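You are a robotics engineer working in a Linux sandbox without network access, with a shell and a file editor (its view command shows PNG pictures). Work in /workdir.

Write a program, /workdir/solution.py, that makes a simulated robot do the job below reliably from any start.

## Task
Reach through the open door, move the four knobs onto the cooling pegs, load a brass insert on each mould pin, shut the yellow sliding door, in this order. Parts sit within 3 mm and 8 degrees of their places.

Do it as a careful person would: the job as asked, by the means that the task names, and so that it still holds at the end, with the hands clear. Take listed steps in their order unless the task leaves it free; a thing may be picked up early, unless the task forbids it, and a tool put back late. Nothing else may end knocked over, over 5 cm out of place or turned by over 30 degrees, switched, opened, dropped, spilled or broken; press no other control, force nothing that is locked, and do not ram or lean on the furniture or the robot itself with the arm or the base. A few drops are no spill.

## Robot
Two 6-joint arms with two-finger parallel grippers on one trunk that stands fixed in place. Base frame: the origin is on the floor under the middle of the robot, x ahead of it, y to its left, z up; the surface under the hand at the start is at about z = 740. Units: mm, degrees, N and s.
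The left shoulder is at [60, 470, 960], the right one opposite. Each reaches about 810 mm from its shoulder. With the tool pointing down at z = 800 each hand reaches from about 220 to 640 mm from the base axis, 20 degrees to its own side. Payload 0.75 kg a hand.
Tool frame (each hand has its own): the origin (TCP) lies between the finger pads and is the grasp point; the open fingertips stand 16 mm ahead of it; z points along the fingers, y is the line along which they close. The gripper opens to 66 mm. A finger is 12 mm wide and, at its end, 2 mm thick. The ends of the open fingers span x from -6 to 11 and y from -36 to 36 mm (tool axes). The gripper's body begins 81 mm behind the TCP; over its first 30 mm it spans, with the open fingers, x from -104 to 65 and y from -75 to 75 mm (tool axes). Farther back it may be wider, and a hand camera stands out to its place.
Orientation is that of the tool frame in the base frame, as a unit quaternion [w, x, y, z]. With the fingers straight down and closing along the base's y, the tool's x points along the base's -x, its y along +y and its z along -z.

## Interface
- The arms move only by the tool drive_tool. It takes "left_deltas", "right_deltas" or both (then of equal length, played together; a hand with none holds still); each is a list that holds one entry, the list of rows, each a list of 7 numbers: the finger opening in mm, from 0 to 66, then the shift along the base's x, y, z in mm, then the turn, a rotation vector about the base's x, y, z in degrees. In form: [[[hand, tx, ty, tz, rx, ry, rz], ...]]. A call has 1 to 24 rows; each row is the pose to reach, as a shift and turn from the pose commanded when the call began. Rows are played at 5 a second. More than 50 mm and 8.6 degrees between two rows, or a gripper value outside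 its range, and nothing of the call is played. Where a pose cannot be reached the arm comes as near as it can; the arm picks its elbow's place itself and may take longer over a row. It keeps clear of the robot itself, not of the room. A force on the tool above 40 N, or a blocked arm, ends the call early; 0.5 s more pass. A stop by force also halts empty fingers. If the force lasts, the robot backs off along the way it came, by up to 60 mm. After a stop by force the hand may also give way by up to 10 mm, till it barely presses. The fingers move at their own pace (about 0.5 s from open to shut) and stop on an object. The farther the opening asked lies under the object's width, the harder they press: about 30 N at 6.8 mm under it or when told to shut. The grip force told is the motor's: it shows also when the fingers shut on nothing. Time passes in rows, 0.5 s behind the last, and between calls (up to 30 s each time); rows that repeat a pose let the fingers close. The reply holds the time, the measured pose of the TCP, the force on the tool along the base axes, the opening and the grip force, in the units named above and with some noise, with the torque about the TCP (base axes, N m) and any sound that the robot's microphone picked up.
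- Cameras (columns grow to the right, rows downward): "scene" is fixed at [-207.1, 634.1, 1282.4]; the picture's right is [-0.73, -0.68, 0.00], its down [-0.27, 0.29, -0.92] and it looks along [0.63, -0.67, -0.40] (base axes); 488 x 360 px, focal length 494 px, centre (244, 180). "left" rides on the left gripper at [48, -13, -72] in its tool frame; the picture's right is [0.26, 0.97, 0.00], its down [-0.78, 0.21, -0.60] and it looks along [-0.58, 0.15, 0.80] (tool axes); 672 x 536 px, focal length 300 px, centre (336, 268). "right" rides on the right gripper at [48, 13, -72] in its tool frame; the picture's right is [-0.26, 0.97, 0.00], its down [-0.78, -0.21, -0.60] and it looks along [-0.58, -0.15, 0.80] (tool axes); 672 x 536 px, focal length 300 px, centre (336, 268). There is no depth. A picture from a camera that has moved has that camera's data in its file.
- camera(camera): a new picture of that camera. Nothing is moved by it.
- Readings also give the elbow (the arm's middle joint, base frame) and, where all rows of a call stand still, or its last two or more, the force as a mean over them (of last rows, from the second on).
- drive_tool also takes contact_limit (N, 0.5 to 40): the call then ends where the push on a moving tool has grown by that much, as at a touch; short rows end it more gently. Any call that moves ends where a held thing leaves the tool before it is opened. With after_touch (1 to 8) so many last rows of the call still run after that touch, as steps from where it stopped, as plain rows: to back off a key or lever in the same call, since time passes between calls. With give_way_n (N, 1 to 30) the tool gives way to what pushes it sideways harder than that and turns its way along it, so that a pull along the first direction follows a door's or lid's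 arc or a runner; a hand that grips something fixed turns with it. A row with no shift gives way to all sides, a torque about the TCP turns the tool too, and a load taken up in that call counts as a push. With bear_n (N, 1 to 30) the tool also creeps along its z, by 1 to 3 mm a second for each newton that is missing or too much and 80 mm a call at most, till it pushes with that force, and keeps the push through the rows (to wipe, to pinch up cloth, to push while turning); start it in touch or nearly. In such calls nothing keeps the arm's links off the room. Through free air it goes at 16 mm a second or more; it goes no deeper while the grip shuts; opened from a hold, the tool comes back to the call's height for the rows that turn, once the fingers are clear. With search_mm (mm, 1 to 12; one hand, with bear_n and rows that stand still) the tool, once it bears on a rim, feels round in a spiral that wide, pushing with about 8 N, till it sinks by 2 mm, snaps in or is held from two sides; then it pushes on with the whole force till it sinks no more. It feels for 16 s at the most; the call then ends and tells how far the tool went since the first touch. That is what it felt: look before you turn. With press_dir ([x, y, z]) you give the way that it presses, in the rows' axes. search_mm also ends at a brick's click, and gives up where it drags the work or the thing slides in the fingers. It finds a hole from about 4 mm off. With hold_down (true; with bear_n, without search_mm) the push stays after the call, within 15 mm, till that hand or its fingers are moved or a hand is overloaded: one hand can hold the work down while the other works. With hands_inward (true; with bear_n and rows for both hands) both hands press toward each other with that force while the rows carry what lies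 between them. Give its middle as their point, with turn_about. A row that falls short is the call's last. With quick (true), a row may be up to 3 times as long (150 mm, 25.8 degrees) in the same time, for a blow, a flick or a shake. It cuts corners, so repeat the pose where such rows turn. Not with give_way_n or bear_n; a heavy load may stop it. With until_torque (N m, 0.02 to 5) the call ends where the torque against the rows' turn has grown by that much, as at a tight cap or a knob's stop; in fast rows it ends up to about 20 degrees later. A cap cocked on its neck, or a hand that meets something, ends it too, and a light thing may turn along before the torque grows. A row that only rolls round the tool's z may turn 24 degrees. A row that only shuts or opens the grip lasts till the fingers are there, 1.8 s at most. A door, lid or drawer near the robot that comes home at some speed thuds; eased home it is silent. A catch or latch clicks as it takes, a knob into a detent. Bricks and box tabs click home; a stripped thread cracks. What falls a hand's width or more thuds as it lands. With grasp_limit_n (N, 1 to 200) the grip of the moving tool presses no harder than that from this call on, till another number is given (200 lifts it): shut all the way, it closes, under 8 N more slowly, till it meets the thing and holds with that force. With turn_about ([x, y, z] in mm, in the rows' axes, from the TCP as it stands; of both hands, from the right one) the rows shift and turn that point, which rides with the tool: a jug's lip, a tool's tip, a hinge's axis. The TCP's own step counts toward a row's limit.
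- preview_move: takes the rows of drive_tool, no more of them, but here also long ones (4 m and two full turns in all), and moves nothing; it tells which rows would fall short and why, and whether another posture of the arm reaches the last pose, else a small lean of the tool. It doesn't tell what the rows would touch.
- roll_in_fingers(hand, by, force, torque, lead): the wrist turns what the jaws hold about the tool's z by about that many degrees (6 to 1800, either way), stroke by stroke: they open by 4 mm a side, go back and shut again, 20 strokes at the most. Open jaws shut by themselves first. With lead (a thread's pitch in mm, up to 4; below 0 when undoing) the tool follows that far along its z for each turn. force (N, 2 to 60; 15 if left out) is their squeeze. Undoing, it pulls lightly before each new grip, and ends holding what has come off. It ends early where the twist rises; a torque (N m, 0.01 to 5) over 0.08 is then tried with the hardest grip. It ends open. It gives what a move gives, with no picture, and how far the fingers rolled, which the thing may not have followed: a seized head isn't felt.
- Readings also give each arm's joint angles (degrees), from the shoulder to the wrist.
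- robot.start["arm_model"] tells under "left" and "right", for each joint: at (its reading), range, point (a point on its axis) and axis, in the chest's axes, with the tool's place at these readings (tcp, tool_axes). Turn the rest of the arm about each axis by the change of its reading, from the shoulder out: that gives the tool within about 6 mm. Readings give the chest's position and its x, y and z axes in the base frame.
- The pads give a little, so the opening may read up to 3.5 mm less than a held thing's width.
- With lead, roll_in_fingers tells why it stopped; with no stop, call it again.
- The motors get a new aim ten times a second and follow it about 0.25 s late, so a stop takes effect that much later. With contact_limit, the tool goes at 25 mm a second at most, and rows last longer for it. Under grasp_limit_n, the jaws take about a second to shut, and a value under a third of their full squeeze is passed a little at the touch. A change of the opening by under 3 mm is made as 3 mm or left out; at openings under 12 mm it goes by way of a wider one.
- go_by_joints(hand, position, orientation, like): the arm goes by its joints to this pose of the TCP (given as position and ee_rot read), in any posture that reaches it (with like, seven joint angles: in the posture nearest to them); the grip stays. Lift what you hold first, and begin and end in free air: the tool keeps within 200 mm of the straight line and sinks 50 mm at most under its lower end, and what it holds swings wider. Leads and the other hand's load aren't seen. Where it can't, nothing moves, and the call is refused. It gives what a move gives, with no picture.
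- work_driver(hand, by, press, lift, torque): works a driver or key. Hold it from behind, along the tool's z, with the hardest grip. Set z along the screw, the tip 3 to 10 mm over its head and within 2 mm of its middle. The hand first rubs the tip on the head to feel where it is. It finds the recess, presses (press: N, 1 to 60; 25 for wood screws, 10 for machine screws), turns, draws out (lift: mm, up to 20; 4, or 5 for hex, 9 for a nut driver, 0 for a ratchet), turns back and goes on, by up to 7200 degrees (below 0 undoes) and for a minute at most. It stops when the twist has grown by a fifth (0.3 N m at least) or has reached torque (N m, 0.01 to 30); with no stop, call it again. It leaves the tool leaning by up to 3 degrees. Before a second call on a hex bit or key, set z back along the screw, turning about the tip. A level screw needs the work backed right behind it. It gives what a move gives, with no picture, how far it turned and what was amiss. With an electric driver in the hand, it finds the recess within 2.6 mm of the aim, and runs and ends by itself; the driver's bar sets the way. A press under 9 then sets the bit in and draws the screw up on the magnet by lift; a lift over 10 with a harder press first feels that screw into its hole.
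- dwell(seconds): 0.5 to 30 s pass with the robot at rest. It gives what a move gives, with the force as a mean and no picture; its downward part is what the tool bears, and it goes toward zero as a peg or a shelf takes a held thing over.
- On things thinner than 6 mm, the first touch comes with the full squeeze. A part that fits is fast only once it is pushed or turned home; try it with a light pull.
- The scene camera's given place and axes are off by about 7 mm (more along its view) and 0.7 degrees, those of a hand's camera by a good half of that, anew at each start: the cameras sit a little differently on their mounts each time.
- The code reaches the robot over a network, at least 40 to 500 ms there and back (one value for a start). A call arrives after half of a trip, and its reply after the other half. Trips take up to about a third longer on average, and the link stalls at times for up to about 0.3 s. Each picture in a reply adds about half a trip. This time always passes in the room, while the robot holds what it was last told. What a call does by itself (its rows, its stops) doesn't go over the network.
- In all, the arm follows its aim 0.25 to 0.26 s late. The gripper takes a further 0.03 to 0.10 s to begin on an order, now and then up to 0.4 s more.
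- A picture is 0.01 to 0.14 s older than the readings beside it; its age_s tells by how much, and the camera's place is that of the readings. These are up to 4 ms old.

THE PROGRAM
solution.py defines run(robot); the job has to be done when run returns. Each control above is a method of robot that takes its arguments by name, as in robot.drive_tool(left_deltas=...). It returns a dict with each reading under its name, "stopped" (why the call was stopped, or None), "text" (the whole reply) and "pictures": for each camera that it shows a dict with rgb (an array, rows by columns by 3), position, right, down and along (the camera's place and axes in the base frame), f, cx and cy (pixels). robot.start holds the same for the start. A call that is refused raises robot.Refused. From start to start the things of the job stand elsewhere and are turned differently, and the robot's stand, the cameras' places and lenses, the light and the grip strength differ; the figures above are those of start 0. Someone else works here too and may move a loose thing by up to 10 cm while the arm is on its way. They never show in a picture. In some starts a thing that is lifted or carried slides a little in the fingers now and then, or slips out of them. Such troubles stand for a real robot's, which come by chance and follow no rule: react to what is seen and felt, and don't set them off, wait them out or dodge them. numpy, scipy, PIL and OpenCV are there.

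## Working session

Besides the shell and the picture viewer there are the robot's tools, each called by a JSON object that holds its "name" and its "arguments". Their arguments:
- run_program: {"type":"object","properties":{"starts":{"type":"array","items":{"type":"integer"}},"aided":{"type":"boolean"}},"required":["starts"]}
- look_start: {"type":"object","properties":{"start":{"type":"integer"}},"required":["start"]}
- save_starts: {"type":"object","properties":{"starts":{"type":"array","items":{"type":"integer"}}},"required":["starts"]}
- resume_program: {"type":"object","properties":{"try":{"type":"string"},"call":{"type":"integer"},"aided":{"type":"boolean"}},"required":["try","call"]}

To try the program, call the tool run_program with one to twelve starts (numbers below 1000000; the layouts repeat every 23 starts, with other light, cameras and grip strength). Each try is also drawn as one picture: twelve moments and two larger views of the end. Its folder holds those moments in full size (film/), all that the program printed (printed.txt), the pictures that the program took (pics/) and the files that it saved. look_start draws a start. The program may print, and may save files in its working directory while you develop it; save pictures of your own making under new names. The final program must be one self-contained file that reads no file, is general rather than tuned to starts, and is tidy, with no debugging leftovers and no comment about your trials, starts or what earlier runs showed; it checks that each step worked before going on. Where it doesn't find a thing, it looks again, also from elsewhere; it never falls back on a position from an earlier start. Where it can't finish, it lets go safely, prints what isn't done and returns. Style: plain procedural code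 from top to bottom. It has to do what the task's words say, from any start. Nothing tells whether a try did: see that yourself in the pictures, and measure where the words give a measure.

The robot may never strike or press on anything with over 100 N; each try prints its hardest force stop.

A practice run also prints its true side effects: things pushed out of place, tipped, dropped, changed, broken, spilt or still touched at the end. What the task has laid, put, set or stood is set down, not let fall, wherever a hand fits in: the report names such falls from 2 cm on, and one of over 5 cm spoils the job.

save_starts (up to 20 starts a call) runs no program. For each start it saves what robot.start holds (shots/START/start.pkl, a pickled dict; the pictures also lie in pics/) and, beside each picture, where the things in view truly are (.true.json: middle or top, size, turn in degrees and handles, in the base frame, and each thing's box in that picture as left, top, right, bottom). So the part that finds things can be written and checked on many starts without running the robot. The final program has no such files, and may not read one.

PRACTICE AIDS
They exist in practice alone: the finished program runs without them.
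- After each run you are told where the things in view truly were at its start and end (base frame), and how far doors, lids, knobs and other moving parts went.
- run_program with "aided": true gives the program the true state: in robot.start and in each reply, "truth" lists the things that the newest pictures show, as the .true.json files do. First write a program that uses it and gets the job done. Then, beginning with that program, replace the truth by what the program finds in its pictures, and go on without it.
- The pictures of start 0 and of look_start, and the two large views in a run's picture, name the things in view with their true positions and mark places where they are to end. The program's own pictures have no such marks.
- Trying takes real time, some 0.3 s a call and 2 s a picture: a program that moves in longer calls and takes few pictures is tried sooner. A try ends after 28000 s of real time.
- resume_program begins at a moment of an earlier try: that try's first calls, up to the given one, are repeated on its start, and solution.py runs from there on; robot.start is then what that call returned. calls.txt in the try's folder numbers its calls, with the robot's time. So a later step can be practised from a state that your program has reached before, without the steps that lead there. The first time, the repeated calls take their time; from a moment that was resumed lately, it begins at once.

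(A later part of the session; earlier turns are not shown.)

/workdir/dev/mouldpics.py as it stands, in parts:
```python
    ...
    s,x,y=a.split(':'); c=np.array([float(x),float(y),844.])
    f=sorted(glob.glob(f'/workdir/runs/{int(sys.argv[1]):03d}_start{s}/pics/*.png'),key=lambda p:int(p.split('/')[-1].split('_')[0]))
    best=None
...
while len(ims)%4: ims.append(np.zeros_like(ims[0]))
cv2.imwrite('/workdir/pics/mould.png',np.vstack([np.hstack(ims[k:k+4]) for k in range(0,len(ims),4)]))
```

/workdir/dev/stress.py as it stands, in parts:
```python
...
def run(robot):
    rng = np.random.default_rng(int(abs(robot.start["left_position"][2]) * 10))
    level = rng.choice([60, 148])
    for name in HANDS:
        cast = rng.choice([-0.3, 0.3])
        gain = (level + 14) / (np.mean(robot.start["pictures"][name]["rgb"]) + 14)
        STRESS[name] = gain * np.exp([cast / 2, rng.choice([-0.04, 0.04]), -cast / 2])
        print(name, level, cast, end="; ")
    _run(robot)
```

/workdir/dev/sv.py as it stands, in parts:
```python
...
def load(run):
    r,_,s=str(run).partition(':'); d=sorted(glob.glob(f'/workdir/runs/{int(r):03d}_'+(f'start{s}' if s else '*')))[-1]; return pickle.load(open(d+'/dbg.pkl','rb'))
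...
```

View /workdir/pics/last.png

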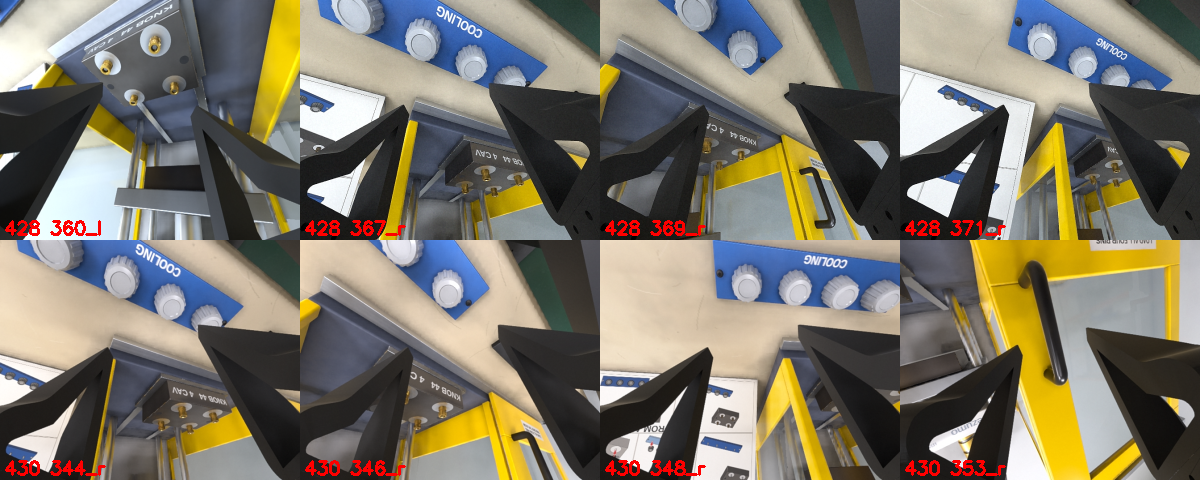

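{"name": "run_program", "arguments": {"starts": [500,501,502,503,504,505,506,507], "aided": true}}

```text
start 500: the program ran to its end; ended at 1162 s after 551 calls; force stops 0; side effects: none; picture: runs/061_start500/film.png
truly, at the start (base frame, mm): fluted knob middle [458.0, 8.0, 849.0], turned -90.0 degrees; brass insert middle [398.0, 130.0, 763.0], turned -13.0 degrees; fluted knob middle [433.0, -54.0, 849.0], turned -90.0 degrees; fluted knob middle [517.0, 33.0, 849.0], turned -90.0 degrees; brass insert middle [301.0, -32.0, 747.0], turned -6.0 degrees; fluted knob middle [517.0, -54.0, 849.0], turned -90.0 degrees; brass insert middle [350.0, -60.0, 749.0], turned -87.0 degrees; yellow sliding door middle [394.0, 373.0, 1003.0], slid to 395.0 (shut 0.0, open 395.0)
truly, at the end (base frame, mm): fluted knob middle [282.0, -95.0, 766.0], turned -130.0 degrees; fluted knob middle [282.0, -235.0, 766.0], turned 176.0 degrees; brass insert middle [517.0, -54.0, 844.0], turned -63.0 degrees; fluted knob middle [282.0, -165.0, 766.0], turned -140.0 degrees; fluted knob middle [282.0, -305.0, 766.0], turned -170.0 degrees; brass insert middle [433.0, -53.0, 844.0], turned -77.0 degrees; yellow sliding door middle [394.0, -22.0, 1003.0], slid to -0.0 (shut 0.0, open 395.0); leaflet middle [526.0, -446.0, 873.0], turned -90.0 degrees
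truly, parts that move: yellow sliding door slides from 0 (shut) to 395 (open) mm: 395 at the start, -0 to 395 on the way, -0 at the end
left 60 0.3; right 60 -0.3; Setback: not all inserts were found.
Done.

start 501: the program ran to its end; ended at 615 s after 352 calls; force stops 0; side effects: none; picture: runs/061_start501/film.png
truly, at the start (base frame, mm): fluted knob middle [453.0, 13.0, 849.0], turned -94.0 degrees; brass insert middle [343.0, 298.0, 749.0], turned -112.0 degrees; fluted knob middle [433.0, -54.0, 849.0], turned -90.0 degrees; brass insert middle [355.0, 153.0, 749.0], turned 61.0 degrees; fluted knob middle [517.0, 33.0, 849.0], turned -90.0 degrees; brass insert middle [394.0, 92.0, 763.0], turned -86.0 degrees; fluted knob middle [517.0, -54.0, 849.0], turned -90.0 degrees; brass insert middle [316.0, 80.0, 749.0], turned -105.0 degrees; yellow sliding door middle [394.0, 373.0, 1003.0], slid to 395.0 (shut 0.0, open 395.0); leaflet middle [499.0, -493.0, 873.0], turned -79.0 degrees
truly, at the end (base frame, mm): fluted knob middle [282.0, -95.0, 766.0], turned -123.0 degrees; brass insert middle [517.0, -53.0, 844.0], turned 179.0 degrees; fluted knob middle [282.0, -235.0, 766.0], turned 179.0 degrees; brass insert middle [517.0, 34.0, 844.0], turned 23.0 degrees; fluted knob middle [282.0, -165.0, 766.0], turned -140.0 degrees; fluted knob middle [282.0, -305.0, 766.0], turned -158.0 degrees; yellow sliding door middle [394.0, -22.0, 1003.0], slid to -0.0 (shut 0.0, open 395.0); leaflet middle [499.0, -493.0, 873.0], turned -79.0 degrees
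truly, parts that move: yellow sliding door slides from 0 (shut) to 395 (open) mm: 395 at the start, -0 to 395 on the way, -0 at the end
left 148 0.3; right 148 0.3; Done.

start 502: the program ran to its end; ended at 603 s after 352 calls; force stops 0; side effects: none; picture: runs/061_start502/film.png
truly, at the start (base frame, mm): fluted knob middle [439.0, 60.0, 849.0], turned -93.0 degrees; brass insert middle [311.0, 199.0, 749.0], turned -159.0 degrees; fluted knob middle [433.0, -3.0, 849.0], turned -90.0 degrees; brass insert middle [293.0, 290.0, 761.0], turned -151.0 degrees; fluted knob middle [517.0, 84.0, 849.0], turned -90.0 degrees; brass insert middle [336.0, -35.0, 749.0], turned -112.0 degrees; fluted knob middle [517.0, -3.0, 849.0], turned -90.0 degrees; brass insert middle [321.0, 18.0, 749.0], turned 92.0 degrees; yellow sliding door middle [394.0, 423.0, 1003.0], slid to 395.0 (shut 0.0, open 395.0); leaflet middle [395.0, -431.0, 873.0], turned -101.0 degrees
truly, at the end (base frame, mm): fluted knob middle [282.0, -45.0, 766.0], turned -113.0 degrees; fluted knob middle [282.0, -185.0, 766.0], turned -162.0 degrees; brass insert middle [517.0, -3.0, 844.0], turned 107.0 degrees; fluted knob middle [282.0, -115.0, 766.0], turned -131.0 degrees; fluted knob middle [282.0, -255.0, 766.0], turned -159.0 degrees; brass insert middle [517.0, 84.0, 844.0], turned 173.0 degrees; yellow sliding door middle [394.0, 28.0, 1003.0], slid to -0.0 (shut 0.0, open 395.0); leaflet middle [395.0, -431.0, 873.0], turned -101.0 degrees; sample cap middle [335.0, -740.0, 753.0], turned -90.0 degrees
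truly, parts that move: yellow sliding door slides from 0 (shut) to 395 (open) mm: 395 at the start, -0 to 395 on the way, -0 at the end
left 60 0.3; right 60 -0.3; Setback: the insert does not show where it was.
Done.

start 503: the program ran to its end; ended at 759 s after 445 calls; force stops 0; side effects: none; picture: runs/061_start503/film.png
truly, at the start (base frame, mm): fluted knob middle [509.0, -72.0, 849.0], turned -83.0 degrees; brass insert middle [410.0, 149.0, 749.0], turned 167.0 degrees; fluted knob middle [483.0, -154.0, 849.0], turned -90.0 degrees; brass insert middle [333.0, 20.0, 761.0], turned -138.0 degrees; fluted knob middle [567.0, -67.0, 849.0], turned -90.0 degrees; brass insert middle [292.0, 203.0, 749.0], turned 127.0 degrees; fluted knob middle [567.0, -154.0, 849.0], turned -90.0 degrees; brass insert middle [447.0, 25.0, 763.0], turned -63.0 degrees; yellow sliding door middle [444.0, 273.0, 1003.0], slid to 395.0 (shut 0.0, open 395.0)
truly, at the end (base frame, mm): fluted knob middle [332.0, -265.0, 766.0], turned -12.0 degrees; brass insert middle [483.0, -67.0, 844.0], turned 157.0 degrees; fluted knob middle [332.0, -195.0, 766.0], turned -81.0 degrees; brass insert middle [567.0, -154.0, 844.0], turned -176.0 degrees; fluted knob middle [332.0, -405.0, 766.0], turned 170.0 degrees; brass insert middle [567.0, -67.0, 844.0], turned 57.0 degrees; fluted knob middle [332.0, -335.0, 766.0], turned -177.0 degrees; brass insert middle [483.0, -154.0, 844.0], turned -98.0 degrees; yellow sliding door middle [444.0, -122.0, 1003.0], slid to -0.0 (shut 0.0, open 395.0)
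truly, parts that move: yellow sliding door slides from 0 (shut) to 395 (open) mm: 395 at the start, -0 to 395 on the way, -0 at the end
left 148 -0.3; right 148 0.3; Setback: the knob has turned in the fingers.
Setback: the knob has turned in the fingers.
Done.

start 504: the program ran to its end; ended at 1248 s after 540 calls; force stops 0; side effects: none; picture: runs/061_start504/film.png
truly, at the start (base frame, mm): fluted knob middle [452.0, 15.0, 849.0], turned -89.0 degrees; brass insert middle [284.0, 321.0, 749.0], turned 73.0 degrees; fluted knob middle [433.0, -54.0, 849.0], turned -90.0 degrees; fluted knob middle [517.0, 33.0, 849.0], turned -90.0 degrees; brass insert middle [330.0, 296.0, 749.0], turned 18.0 degrees; fluted knob middle [517.0, -54.0, 849.0], turned -90.0 degrees; brass insert middle [357.0, -76.0, 749.0], turned 84.0 degrees; yellow sliding door middle [394.0, 373.0, 1003.0], slid to 395.0 (shut 0.0, open 395.0)
truly, at the end (base frame, mm): fluted knob middle [282.0, -95.0, 766.0], turned -98.0 degrees; fluted knob middle [282.0, -235.0, 766.0], turned -179.0 degrees; brass insert middle [517.0, -53.0, 844.0], turned 3.0 degrees; fluted knob middle [282.0, -165.0, 766.0], turned -141.0 degrees; fluted knob middle [282.0, -305.0, 766.0], turned -146.0 degrees; brass insert middle [433.0, -54.0, 844.0], turned 116.0 degrees; yellow sliding door middle [394.0, -22.0, 1003.0], slid to -0.0 (shut 0.0, open 395.0); leaflet middle [435.0, -473.0, 873.0], turned -98.0 degrees
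truly, parts that move: yellow sliding door slides from 0 (shut) to 395 (open) mm: 395 at the start, -0 to 395 on the way, -0 at the end
left 60 -0.3; right 60 0.3; Setback: not all inserts were found.
Done.

start 505: the program ran to its end; ended at 680 s after 400 calls; force stops 1, the hardest at 40 N; side effects: none; picture: runs/061_start505/film.png
truly, at the start (base frame, mm): fluted knob middle [455.0, 110.0, 849.0], turned -78.0 degrees; brass insert middle [354.0, 375.0, 749.0], turned 13.0 degrees; fluted knob middle [433.0, 46.0, 849.0], turned -90.0 degrees; brass insert middle [387.0, 187.0, 763.0], turned -45.0 degrees; fluted knob middle [517.0, 133.0, 849.0], turned -90.0 degrees; brass insert middle [276.0, 409.0, 749.0], turned -69.0 degrees; fluted knob middle [517.0, 46.0, 849.0], turned -90.0 degrees; brass insert middle [394.0, 78.0, 763.0], turned -52.0 degrees; yellow sliding door middle [394.0, 473.0, 1003.0], slid to 395.0 (shut 0.0, open 395.0); leaflet middle [496.0, -392.0, 873.0], turned -78.0 degrees
truly, at the end (base frame, mm): fluted knob middle [282.0, 5.0, 766.0], turned -138.0 degrees; brass insert middle [517.0, 47.0, 844.0], turned 37.0 degrees; fluted knob middle [282.0, -205.0, 766.0], turned 179.0 degrees; brass insert middle [433.0, 47.0, 844.0], turned -94.0 degrees; fluted knob middle [282.0, -65.0, 766.0], turned -120.0 degrees; brass insert middle [517.0, 134.0, 844.0], turned 39.0 degrees; fluted knob middle [282.0, -135.0, 766.0], turned -119.0 degrees; brass insert middle [433.0, 134.0, 844.0], turned -2.0 degrees; yellow sliding door middle [394.0, 78.0, 1003.0], slid to -0.0 (shut 0.0, open 395.0); leaflet middle [496.0, -392.0, 873.0], turned -78.0 degrees; sample cap middle [335.0, -690.0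, 753.0], turned -90.0 degrees
truly, parts that move: yellow sliding door slides from 0 (shut) to 395 (open) mm: 395 at the start, -0 to 395 on the way, -0 at the end
left 148 -0.3; right 148 0.3; Setback: the left arm was stopped: stopped in row 4 (left hand): the force on the tool passed its limit at 40 N (the readings are from after the stop); the commanded pose is now the measured one.
Setback: the fingers do not get round the part.
Setback: the insert lies otherwise than it seemed.
Done.

start 506: the program ran to its end; ended at 758 s after 402 calls; force stops 0; side effects: none; picture: runs/061_start506/film.png
truly, at the start (base frame, mm): fluted knob middle [456.0, 11.0, 849.0], turned -88.0 degrees; brass insert middle [387.0, 54.0, 763.0], turned 32.0 degrees; fluted knob middle [433.0, -54.0, 849.0], turned -90.0 degrees; brass insert middle [278.0, 313.0, 749.0], turned 17.0 degrees; fluted knob middle [517.0, 33.0, 849.0], turned -90.0 degrees; brass insert middle [363.0, 145.0, 747.0], turned -91.0 degrees; fluted knob middle [517.0, -54.0, 849.0], turned -90.0 degrees; brass insert middle [268.0, -87.0, 761.0], turned -102.0 degrees; yellow sliding door middle [394.0, 373.0, 1003.0], slid to 395.0 (shut 0.0, open 395.0)
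truly, at the end (base frame, mm): fluted knob middle [282.0, -95.0, 766.0], turned -97.0 degrees; fluted knob middle [282.0, -235.0, 766.0], turned 179.0 degrees; fluted knob middle [282.0, -165.0, 766.0], turned -141.0 degrees; brass insert middle [433.0, -53.0, 844.0], turned 3.0 degrees; fluted knob middle [282.0, -305.0, 766.0], turned -148.0 degrees; brass insert middle [517.0, -54.0, 844.0], turned 175.0 degrees; yellow sliding door middle [394.0, -22.0, 1003.0], slid to -0.0 (shut 0.0, open 395.0); leaflet middle [496.0, -494.0, 873.0], turned -96.0 degrees
truly, parts that move: yellow sliding door slides from 0 (shut) to 395 (open) mm: 395 at the start, -0 to 395 on the way, -0 at the end
left 60 -0.3; right 60 -0.3; Done.

start 507: the program ran to its end; ended at 631 s after 353 calls; force stops 0; side effects: none; picture: runs/061_start507/film.png
truly, at the start (base frame, mm): fluted knob middle [433.0, 133.0, 849.0], turned -90.0 degrees; brass insert middle [319.0, 289.0, 749.0], turned 60.0 degrees; fluted knob middle [439.0, 72.0, 849.0], turned -88.0 degrees; brass insert middle [282.0, 216.0, 761.0], turned -149.0 degrees; fluted knob middle [517.0, 133.0, 849.0], turned -90.0 degrees; brass insert middle [350.0, 374.0, 749.0], turned 70.0 degrees; fluted knob middle [517.0, 46.0, 849.0], turned -90.0 degrees; brass insert middle [271.0, 307.0, 761.0], turned 175.0 degrees; yellow sliding door middle [394.0, 473.0, 1003.0], slid to 395.0 (shut 0.0, open 395.0)
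truly, at the end (base frame, mm): fluted knob middle [282.0, 5.0, 766.0], turned -110.0 degrees; brass insert middle [517.0, 46.0, 844.0], turned 22.0 degrees; fluted knob middle [282.0, -205.0, 766.0], turned -160.0 degrees; fluted knob middle [282.0, -65.0, 766.0], turned -121.0 degrees; brass insert middle [433.0, 46.0, 844.0], turned -41.0 degrees; fluted knob middle [282.0, -135.0, 766.0], turned -120.0 degrees; brass insert middle [517.0, 134.0, 844.0], turned 72.0 degrees; yellow sliding door middle [394.0, 78.0, 1003.0], slid to -0.0 (shut 0.0, open 395.0); leaflet middle [531.0, -367.0, 873.0], turned -79.0 degrees; sample cap middle [335.0, -690.0, 753.0], turned -90.0 degrees
truly, parts that move: yellow sliding door slides from 0 (shut) to 395 (open) mm: 395 at the start, -0 to 395 on the way, -0 at the end
left 60 0.3; right 60 -0.3; Setback: the insert does not show where it was.
Done.
```

```bash
cd /workdir && cat src/p[0-9].py > solution.py && cmp solution.py dev/final_candidate_6.py && echo restored
```

```text
restored
```

{"name": "run_program", "arguments": {"starts": [429,435,436,437,438,439,440,441,442,443,444,445]}}

```text
start 429: the program ran to its end; ended at 649 s after 373 calls; force stops 0; side effects: none; picture: runs/062_start429/film.png
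truly, at the start (base frame, mm): fluted knob middle [455.0, 9.0, 849.0], turned -86.0 degrees; brass insert middle [325.0, 82.0, 749.0], turned 23.0 degrees; fluted knob middle [433.0, -54.0, 849.0], turned -90.0 degrees; brass insert middle [396.0, 2.0, 763.0], turned 56.0 degrees; fluted knob middle [517.0, 33.0, 849.0], turned -90.0 degrees; brass insert middle [320.0, 296.0, 749.0], turned -127.0 degrees; fluted knob middle [517.0, -54.0, 849.0], turned -90.0 degrees; brass insert middle [349.0, -78.0, 749.0], turned 84.0 degrees; yellow sliding door middle [394.0, 373.0, 1003.0], slid to 395.0 (shut 0.0, open 395.0)
truly, at the end (base frame, mm): fluted knob middle [282.0, -95.0, 766.0], turned -106.0 degrees; brass insert middle [433.0, 34.0, 844.0], turned -6.0 degrees; fluted knob middle [282.0, -235.0, 766.0], turned 180.0 degrees; brass insert middle [517.0, -53.0, 844.0], turned 88.0 degrees; fluted knob middle [282.0, -165.0, 766.0], turned -131.0 degrees; brass insert middle [517.0, 34.0, 844.0], turned 172.0 degrees; fluted knob middle [282.0, -305.0, 766.0], turned -158.0 degrees; yellow sliding door middle [394.0, -22.0, 1003.0], slid to -0.0 (shut 0.0, open 395.0); leaflet middle [493.0, -462.0, 873.0], turned -82.0 degrees
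truly, parts that move: yellow sliding door slides from 0 (shut) to 395 (open) mm: 395 at the start, -0 to 395 on the way, -0 at the end
Done.

start 435: the program ran to its end; ended at 1190 s after 552 calls; force stops 0; side effects: none; picture: runs/062_start435/film.png
truly, at the start (base frame, mm): fluted knob middle [452.0, 15.0, 849.0], turned -89.0 degrees; brass insert middle [284.0, 321.0, 749.0], turned 73.0 degrees; fluted knob middle [433.0, -54.0, 849.0], turned -90.0 degrees; fluted knob middle [517.0, 33.0, 849.0], turned -90.0 degrees; brass insert middle [330.0, 296.0, 749.0], turned 18.0 degrees; fluted knob middle [517.0, -54.0, 849.0], turned -90.0 degrees; brass insert middle [357.0, -76.0, 749.0], turned 84.0 degrees; yellow sliding door middle [394.0, 373.0, 1003.0], slid to 395.0 (shut 0.0, open 395.0); leaflet middle [435.0, -473.0, 873.0], turned -98.0 degrees
truly, at the end (base frame, mm): fluted knob middle [282.0, -95.0, 766.0], turned -140.0 degrees; fluted knob middle [282.0, -235.0, 766.0], turned 179.0 degrees; brass insert middle [517.0, -53.0, 844.0], turned -3.0 degrees; fluted knob middle [282.0, -165.0, 766.0], turned -90.0 degrees; fluted knob middle [282.0, -305.0, 766.0], turned -170.0 degrees; brass insert middle [433.0, -53.0, 844.0], turned 116.0 degrees; yellow sliding door middle [394.0, -22.0, 1003.0], slid to -0.0 (shut 0.0, open 395.0); leaflet middle [435.0, -473.0, 873.0], turned -98.0 degrees
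truly, parts that move: yellow sliding door slides from 0 (shut) to 395 (open) mm: 395 at the start, -0 to 395 on the way, -0 at the end
Setback: not all inserts were found.
Setback: the knob has turned in the fingers.
Done.

start 436: the program ran to its end; ended at 679 s after 385 calls; force stops 0; side effects: none; picture: runs/062_start436/film.png
truly, at the start (base frame, mm): fluted knob middle [455.0, 110.0, 849.0], turned -78.0 degrees; brass insert middle [354.0, 375.0, 749.0], turned 13.0 degrees; fluted knob middle [433.0, 47.0, 849.0], turned -90.0 degrees; brass insert middle [387.0, 187.0, 763.0], turned -45.0 degrees; fluted knob middle [517.0, 134.0, 849.0], turned -90.0 degrees; brass insert middle [276.0, 409.0, 749.0], turned -69.0 degrees; fluted knob middle [517.0, 47.0, 849.0], turned -90.0 degrees; brass insert middle [394.0, 78.0, 763.0], turned -52.0 degrees; yellow sliding door middle [394.0, 473.0, 1003.0], slid to 395.0 (shut 0.0, open 395.0); leaflet middle [496.0, -392.0, 873.0], turned -78.0 degrees
truly, at the end (base frame, mm): fluted knob middle [282.0, 5.0, 766.0], turned -97.0 degrees; brass insert middle [517.0, 47.0, 844.0], turned -6.0 degrees; fluted knob middle [282.0, -204.0, 766.0], turned -162.0 degrees; brass insert middle [433.0, 47.0, 844.0], turned -94.0 degrees; fluted knob middle [282.0, -65.0, 766.0], turned -131.0 degrees; brass insert middle [517.0, 134.0, 844.0], turned 27.0 degrees; fluted knob middle [282.0, -135.0, 766.0], turned -125.0 degrees; brass insert middle [433.0, 134.0, 844.0], turned 167.0 degrees; yellow sliding door middle [394.0, 78.0, 1003.0], slid to -0.0 (shut 0.0, open 395.0); leaflet middle [496.0, -392.0, 873.0], turned -78.0 degrees; sample cap middle [335.0, -690.0, 753.0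], turned -90.0 degrees
truly, parts that move: yellow sliding door slides from 0 (shut) to 395 (open) mm: 395 at the start, -0 to 395 on the way, -0 at the end
Setback: the knob has turned in the fingers.
Setback: the knob has turned in the fingers.
Done.

start 437: the program ran to its end; ended at 725 s after 389 calls; force stops 0; side effects: none; picture: runs/062_start437/film.png
truly, at the start (base frame, mm): fluted knob middle [456.0, 11.0, 849.0], turned -88.0 degrees; brass insert middle [387.0, 54.0, 763.0], turned 32.0 degrees; fluted knob middle [433.0, -54.0, 849.0], turned -90.0 degrees; brass insert middle [278.0, 313.0, 749.0], turned 17.0 degrees; fluted knob middle [517.0, 33.0, 849.0], turned -90.0 degrees; brass insert middle [363.0, 145.0, 747.0], turned -91.0 degrees; fluted knob middle [517.0, -54.0, 849.0], turned -90.0 degrees; brass insert middle [268.0, -87.0, 761.0], turned -102.0 degrees; yellow sliding door middle [394.0, 373.0, 1003.0], slid to 395.0 (shut 0.0, open 395.0)
truly, at the end (base frame, mm): fluted knob middle [282.0, -95.0, 766.0], turned -88.0 degrees; fluted knob middle [282.0, -235.0, 766.0], turned 179.0 degrees; fluted knob middle [282.0, -165.0, 766.0], turned -140.0 degrees; fluted knob middle [282.0, -305.0, 766.0], turned -149.0 degrees; brass insert middle [517.0, -54.0, 844.0], turned -170.0 degrees; yellow sliding door middle [394.0, -22.0, 1003.0], slid to -0.0 (shut 0.0, open 395.0); leaflet middle [496.0, -494.0, 873.0], turned -96.0 degrees
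truly, parts that move: yellow sliding door slides from 0 (shut) to 395 (open) mm: 395 at the start, -0 to 395 on the way, -0 at the end
Done.

start 438: the program ran to its end; ended at 640 s after 349 calls; force stops 0; side effects: none; picture: runs/062_start438/film.png
truly, at the start (base frame, mm): fluted knob middle [433.0, 133.0, 849.0], turned -90.0 degrees; brass insert middle [319.0, 289.0, 749.0], turned 60.0 degrees; fluted knob middle [439.0, 72.0, 849.0], turned -88.0 degrees; brass insert middle [282.0, 216.0, 761.0], turned -149.0 degrees; fluted knob middle [517.0, 133.0, 849.0], turned -90.0 degrees; brass insert middle [350.0, 374.0, 749.0], turned 70.0 degrees; fluted knob middle [517.0, 46.0, 849.0], turned -90.0 degrees; brass insert middle [271.0, 307.0, 761.0], turned 175.0 degrees; yellow sliding door middle [394.0, 473.0, 1003.0], slid to 395.0 (shut 0.0, open 395.0); leaflet middle [531.0, -367.0, 873.0], turned -79.0 degrees
truly, at the end (base frame, mm): fluted knob middle [282.0, 5.0, 766.0], turned -110.0 degrees; brass insert middle [517.0, 46.0, 844.0], turned 15.0 degrees; fluted knob middle [282.0, -205.0, 766.0], turned -157.0 degrees; brass insert middle [433.0, 134.0, 844.0], turned -150.0 degrees; fluted knob middle [282.0, -65.0, 766.0], turned -120.0 degrees; brass insert middle [517.0, 134.0, 844.0], turned 107.0 degrees; fluted knob middle [282.0, -135.0, 766.0], turned -118.0 degrees; brass insert middle [433.0, 47.0, 844.0], turned 63.0 degrees; yellow sliding door middle [394.0, 78.0, 1003.0], slid to -0.0 (shut 0.0, open 395.0); leaflet middle [531.0, -367.0, 873.0], turned -79.0 degrees; sample cap middle [335.0, -690.0, 753.0], turned -90.0 degrees
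truly, parts that move: yellow sliding door slides from 0 (shut) to 395 (open) mm: 395 at the start, -0 to 395 on the way, -0 at the end
Done.

start 439: the program ran to its end; ended at 656 s after 365 calls; force stops 0; side effects: none; picture: runs/062_start439/film.png
truly, at the start (base frame, mm): fluted knob middle [433.0, 83.0, 849.0], turned -90.0 degrees; brass insert middle [315.0, 331.0, 749.0], turned 151.0 degrees; fluted knob middle [433.0, -4.0, 849.0], turned -90.0 degrees; brass insert middle [368.0, 327.0, 749.0], turned -56.0 degrees; fluted knob middle [517.0, 83.0, 849.0], turned -90.0 degrees; brass insert middle [394.0, 125.0, 763.0], turned -15.0 degrees; fluted knob middle [497.0, 19.0, 849.0], turned -93.0 degrees; brass insert middle [358.0, 244.0, 747.0], turned 89.0 degrees; yellow sliding door middle [394.0, 423.0, 1003.0], slid to 395.0 (shut 0.0, open 395.0)
truly, at the end (base frame, mm): fluted knob middle [282.0, -45.0, 766.0], turned -120.0 degrees; brass insert middle [433.0, -3.0, 844.0], turned 84.0 degrees; fluted knob middle [282.0, -255.0, 766.0], turned -172.0 degrees; brass insert middle [517.0, 84.0, 844.0], turned -77.0 degrees; fluted knob middle [282.0, -115.0, 766.0], turned -130.0 degrees; fluted knob middle [282.0, -185.0, 766.0], turned -133.0 degrees; brass insert middle [517.0, -3.0, 844.0], turned -140.0 degrees; yellow sliding door middle [394.0, 28.0, 1003.0], slid to 0.2 (shut 0.0, open 395.0); leaflet middle [588.0, -421.0, 873.0], turned -106.0 degrees; sample cap middle [335.0, -740.0, 753.0], turned -90.0 degrees
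truly, parts that move: yellow sliding door slides from 0 (shut) to 395 (open) mm: 395 at the start, 0.2 to 395 on the way, 0.2 at the end
Done.

start 440: the program ran to its end; ended at 580 s after 337 calls; force stops 0; side effects: none; picture: runs/062_start440/film.png
truly, at the start (base frame, mm): fluted knob middle [446.0, -89.0, 849.0], turned -95.0 degrees; brass insert middle [374.0, 75.0, 749.0], turned 127.0 degrees; fluted knob middle [433.0, -153.0, 849.0], turned -90.0 degrees; brass insert middle [276.0, -130.0, 749.0], turned -120.0 degrees; fluted knob middle [517.0, -66.0, 849.0], turned -90.0 degrees; brass insert middle [326.0, 4.0, 749.0], turned -116.0 degrees; fluted knob middle [517.0, -153.0, 849.0], turned -90.0 degrees; brass insert middle [327.0, 87.0, 749.0], turned 121.0 degrees; yellow sliding door middle [394.0, 273.0, 1003.0], slid to 395.0 (shut 0.0, open 395.0)
truly, at the end (base frame, mm): fluted knob middle [282.0, -195.0, 766.0], turned -126.0 degrees; brass insert middle [433.0, -66.0, 844.0], turned 84.0 degrees; fluted knob middle [282.0, -265.0, 766.0], turned -90.0 degrees; brass insert middle [433.0, -154.0, 844.0], turned -151.0 degrees; fluted knob middle [283.0, -405.0, 766.0], turned -163.0 degrees; brass insert middle [517.0, -154.0, 844.0], turned -135.0 degrees; fluted knob middle [282.0, -335.0, 766.0], turned -180.0 degrees; brass insert middle [517.0, -67.0, 844.0], turned 34.0 degrees; yellow sliding door middle [394.0, -122.0, 1003.0], slid to -0.0 (shut 0.0, open 395.0); leaflet middle [494.0, -571.0, 873.0], turned -83.0 degrees
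truly, parts that move: yellow sliding door slides from 0 (shut) to 395 (open) mm: 395 at the start, -0 to 395 on the way, -0 at the end
Done.

start 441: the simulator could not run this start; take another

start 442: the program ran to its end; ended at 1058 s after 527 calls; force stops 0; side effects: none; picture: runs/062_start442/film.png
truly, at the start (base frame, mm): fluted knob middle [483.0, -66.0, 849.0], turned -90.0 degrees; brass insert middle [310.0, 208.0, 749.0], turned -126.0 degrees; fluted knob middle [483.0, -153.0, 849.0], turned -90.0 degrees; brass insert middle [325.0, -71.0, 749.0], turned 147.0 degrees; fluted knob middle [549.0, -85.0, 849.0], turned -101.0 degrees; brass insert middle [363.0, -13.0, 747.0], turned -90.0 degrees; fluted knob middle [567.0, -153.0, 849.0], turned -90.0 degrees; yellow sliding door middle [444.0, 273.0, 1003.0], slid to 395.0 (shut 0.0, open 395.0)
truly, at the end (base frame, mm): fluted knob middle [332.0, -265.0, 766.0], turned -171.0 degrees; fluted knob middle [332.0, -195.0, 766.0], turned -50.0 degrees; brass insert middle [567.0, -153.0, 844.0], turned 90.0 degrees; fluted knob middle [332.0, -405.0, 766.0], turned -157.0 degrees; fluted knob middle [332.0, -335.0, 766.0], turned -179.0 degrees; brass insert middle [567.0, -66.0, 844.0], turned 157.0 degrees; yellow sliding door middle [444.0, -122.0, 1003.0], slid to -0.0 (shut 0.0, open 395.0); leaflet middle [577.0, -575.0, 873.0], turned -89.0 degrees
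truly, parts that move: yellow sliding door slides from 0 (shut) to 395 (open) mm: 395 at the start, -0 to 395 on the way, -0 at the end
Setback: not all inserts were found.
Setback: the knob does not show where it was.
Setback: not all inserts were found.
Done.

start 443: the program ran to its end; ended at 626 s after 361 calls; force stops 0; side effects: none; picture: runs/062_start443/film.png
truly, at the start (base frame, mm): fluted knob middle [458.0, 14.0, 849.0], turned -97.0 degrees; brass insert middle [355.0, 304.0, 749.0], turned 125.0 degrees; fluted knob middle [433.0, -54.0, 849.0], turned -90.0 degrees; brass insert middle [327.0, 183.0, 749.0], turned 99.0 degrees; fluted knob middle [517.0, 33.0, 849.0], turned -90.0 degrees; brass insert middle [348.0, 149.0, 749.0], turned 170.0 degrees; fluted knob middle [517.0, -54.0, 849.0], turned -90.0 degrees; brass insert middle [346.0, 59.0, 749.0], turned -19.0 degrees; yellow sliding door middle [394.0, 373.0, 1003.0], slid to 395.0 (shut 0.0, open 395.0); leaflet middle [477.0, -488.0, 873.0], turned -101.0 degrees
truly, at the end (base frame, mm): fluted knob middle [282.0, -165.0, 766.0], turned -126.0 degrees; brass insert middle [517.0, -53.0, 844.0], turned 63.0 degrees; fluted knob middle [282.0, -235.0, 766.0], turned 178.0 degrees; fluted knob middle [282.0, -95.0, 766.0], turned -127.0 degrees; fluted knob middle [282.0, -305.0, 766.0], turned -170.0 degrees; brass insert middle [433.0, -54.0, 844.0], turned -19.0 degrees; yellow sliding door middle [394.0, -22.0, 1003.0], slid to 0.0 (shut 0.0, open 395.0); leaflet middle [477.0, -488.0, 873.0], turned -101.0 degrees
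truly, parts that move: yellow sliding door slides from 0 (shut) to 395 (open) mm: 395 at the start, 0 to 395 on the way, 0 at the end
Done.

start 444: the program ran to its end; ended at 1118 s after 574 calls; force stops 0; side effects: none; picture: runs/062_start444/film.png
truly, at the start (base frame, mm): fluted knob middle [451.0, -43.0, 849.0], turned -88.0 degrees; brass insert middle [324.0, 37.0, 749.0], turned 90.0 degrees; fluted knob middle [433.0, -103.0, 849.0], turned -90.0 degrees; fluted knob middle [517.0, -16.0, 849.0], turned -90.0 degrees; brass insert middle [392.0, 111.0, 763.0], turned -8.0 degrees; fluted knob middle [517.0, -103.0, 849.0], turned -90.0 degrees; brass insert middle [340.0, -134.0, 749.0], turned 50.0 degrees; yellow sliding door middle [394.0, 323.0, 1003.0], slid to 395.0 (shut 0.0, open 395.0); leaflet middle [485.0, -544.0, 873.0], turned -92.0 degrees
truly, at the end (base frame, mm): fluted knob middle [283.0, -285.0, 766.0], turned -157.0 degrees; brass insert middle [517.0, -103.0, 844.0], turned 91.0 degrees; fluted knob middle [282.0, -145.0, 766.0], turned -110.0 degrees; brass insert middle [517.0, -16.0, 844.0], turned -126.0 degrees; fluted knob middle [282.0, -355.0, 766.0], turned -170.0 degrees; brass insert middle [433.0, -16.0, 844.0], turned -43.0 degrees; fluted knob middle [282.0, -215.0, 766.0], turned -161.0 degrees; yellow sliding door middle [394.0, -71.0, 1003.0], slid to 0.3 (shut 0.0, open 395.0); leaflet middle [485.0, -544.0, 873.0], turned -92.0 degrees
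truly, parts that move: yellow sliding door slides from 0 (shut) to 395 (open) mm: 395 at the start, 0.3 to 395 on the way, 0.3 at the end
Setback: not all inserts were found.
Setback: not all inserts were found.
Done.

start 445: the program ran to its end; ended at 684 s after 367 calls; force stops 0; side effects: none; picture: runs/062_start445/film.png
truly, at the start (base frame, mm): fluted knob middle [452.0, 8.0, 849.0], turned -89.0 degrees; brass insert middle [316.0, 250.0, 749.0], turned -131.0 degrees; fluted knob middle [433.0, -54.0, 849.0], turned -90.0 degrees; brass insert middle [359.0, 152.0, 749.0], turned 37.0 degrees; fluted knob middle [517.0, 33.0, 849.0], turned -90.0 degrees; brass insert middle [335.0, 55.0, 749.0], turned 81.0 degrees; fluted knob middle [517.0, -54.0, 849.0], turned -90.0 degrees; brass insert middle [355.0, 91.0, 749.0], turned 82.0 degrees; yellow sliding door middle [394.0, 373.0, 1003.0], slid to 395.0 (shut 0.0, open 395.0)
truly, at the end (base frame, mm): fluted knob middle [282.0, -95.0, 766.0], turned -108.0 degrees; brass insert middle [517.0, 33.0, 844.0], turned -162.0 degrees; fluted knob middle [282.0, -235.0, 766.0], turned 179.0 degrees; brass insert middle [517.0, -54.0, 844.0], turned 22.0 degrees; fluted knob middle [282.0, -165.0, 766.0], turned -150.0 degrees; fluted knob middle [282.0, -305.0, 766.0], turned -151.0 degrees; yellow sliding door middle [394.0, -22.0, 1003.0], slid to -0.0 (shut 0.0, open 395.0); leaflet middle [434.0, -506.0, 873.0], turned -97.0 degrees
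truly, parts that move: yellow sliding door slides from 0 (shut) to 395 (open) mm: 395 at the start, -0 to 395 on the way, -0 at the end
Setback: the insert does not show where it was.
Done.
```

```bash
cd /workdir && ls runs/062_start441 2>&1 | head; cat > dev/mould2.py <<'EOF'
# mould2.py RUN START:X:Y ... : the last picture that looks at the mould from above with empty, open fingers
import sys,glob,json,cv2,numpy as np
ims=[]
for a in sys.argv[2:]:
    s,x,y=a.split(':'); c=np.array([float(x),float(y),844.]); P=c+np.array([(a,b,0) for a in (42,-42) for b in (44,-44)])
    f=sorted(glob.glob(f'/workdir/runs/{int(sys.argv[1]):03d}_start{s}/pics/*.png'),key=lambda p:int(p.split('/')[-1].split('_')[0]))
    for p in [p for p in f if 'scene' not in p][::-1]:
        j=json.load(open(p[:-4]+'.json')); R=np.array([j[k] for k in ('right','down','along')]); e=np.array(j['position'])-c
        q=(P-j['position'])@R.T; px=q[:,:2]/q[:,2:]*j['f']+[j['cx'],j['cy']]
        if e[2]>115 and np.hypot(*e[:2])<150 and px[:,1].max()<260 and px[:,1].min()>-5 and abs(px[:,0].mean()-336)<110: break
    im=cv2.imread(p)[:280,130:540]; im=cv2.resize(im,(330,225),interpolation=cv2.INTER_AREA); cv2.putText(im,s+' '+p.split('/')[-1][:-4]+' of '+f[-1].split('/')[-1].split('_')[0],(4,220),0,.55,(0,0,255),2); ims.append(im)
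while len(ims)%4: ims.append(np.zeros_like(ims[0]))
cv2.imwrite('/workdir/pics/mould.png',np.vstack([np.hstack(ims[k:k+4]) for k in range(0,len(ims),4)]))
EOF
python3 dev/mould2.py 62 429:475:-10 435:475:-10 437:475:-10 439:475:40 442:525:-110 443:475:-10 444:475:-60 445:475:-10
```

```text
ls: cannot access 'runs/062_start441': No such file or directory
```

View /workdir/pics/mould.png

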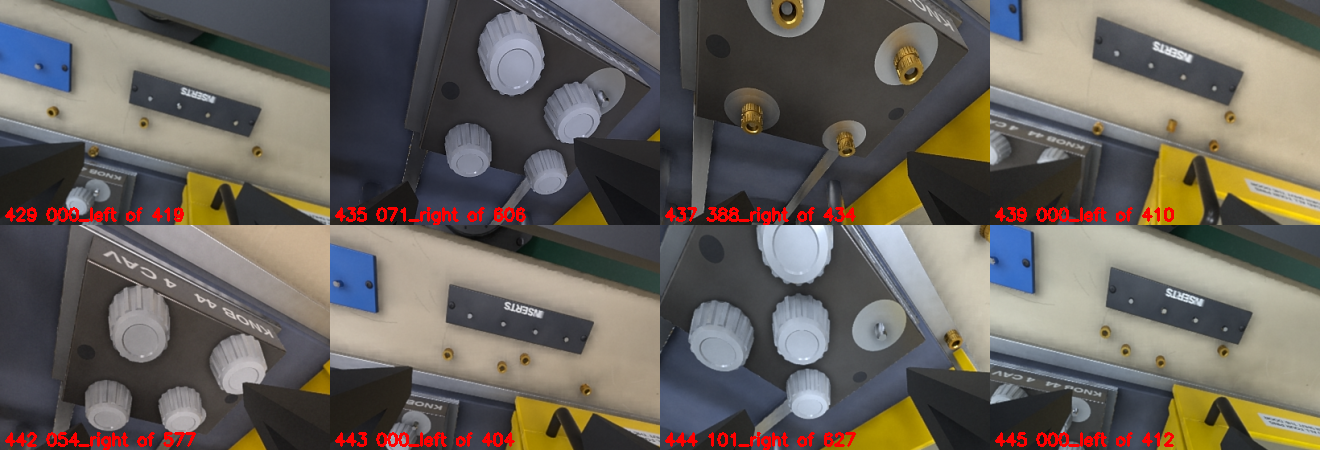

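```bash
cd /workdir && sed -i "s/if e\[2\]>115 and np.hypot(\*e\[:2\])<150 and px\[:,1\].max()<260 and px\[:,1\].min()>-5 and abs(px\[:,0\].mean()-336)<110: break/if e[2]>100 and np.hypot(*e[:2])<170 and px[:,1].max()<290 and px[:,1].min()>-25 and abs(px[:,0].mean()-336)<130 and (q[:,2]>0).all(): break/; s/\[:280,130:540\]/[:300,116:556]/" dev/mould2.py && python3 dev/mould2.py 62 429:475:-10 435:475:-10 437:475:-10 439:475:40 442:525:-110 443:475:-10 444:475:-60 445:475:-10
```

```text
(no output)
```

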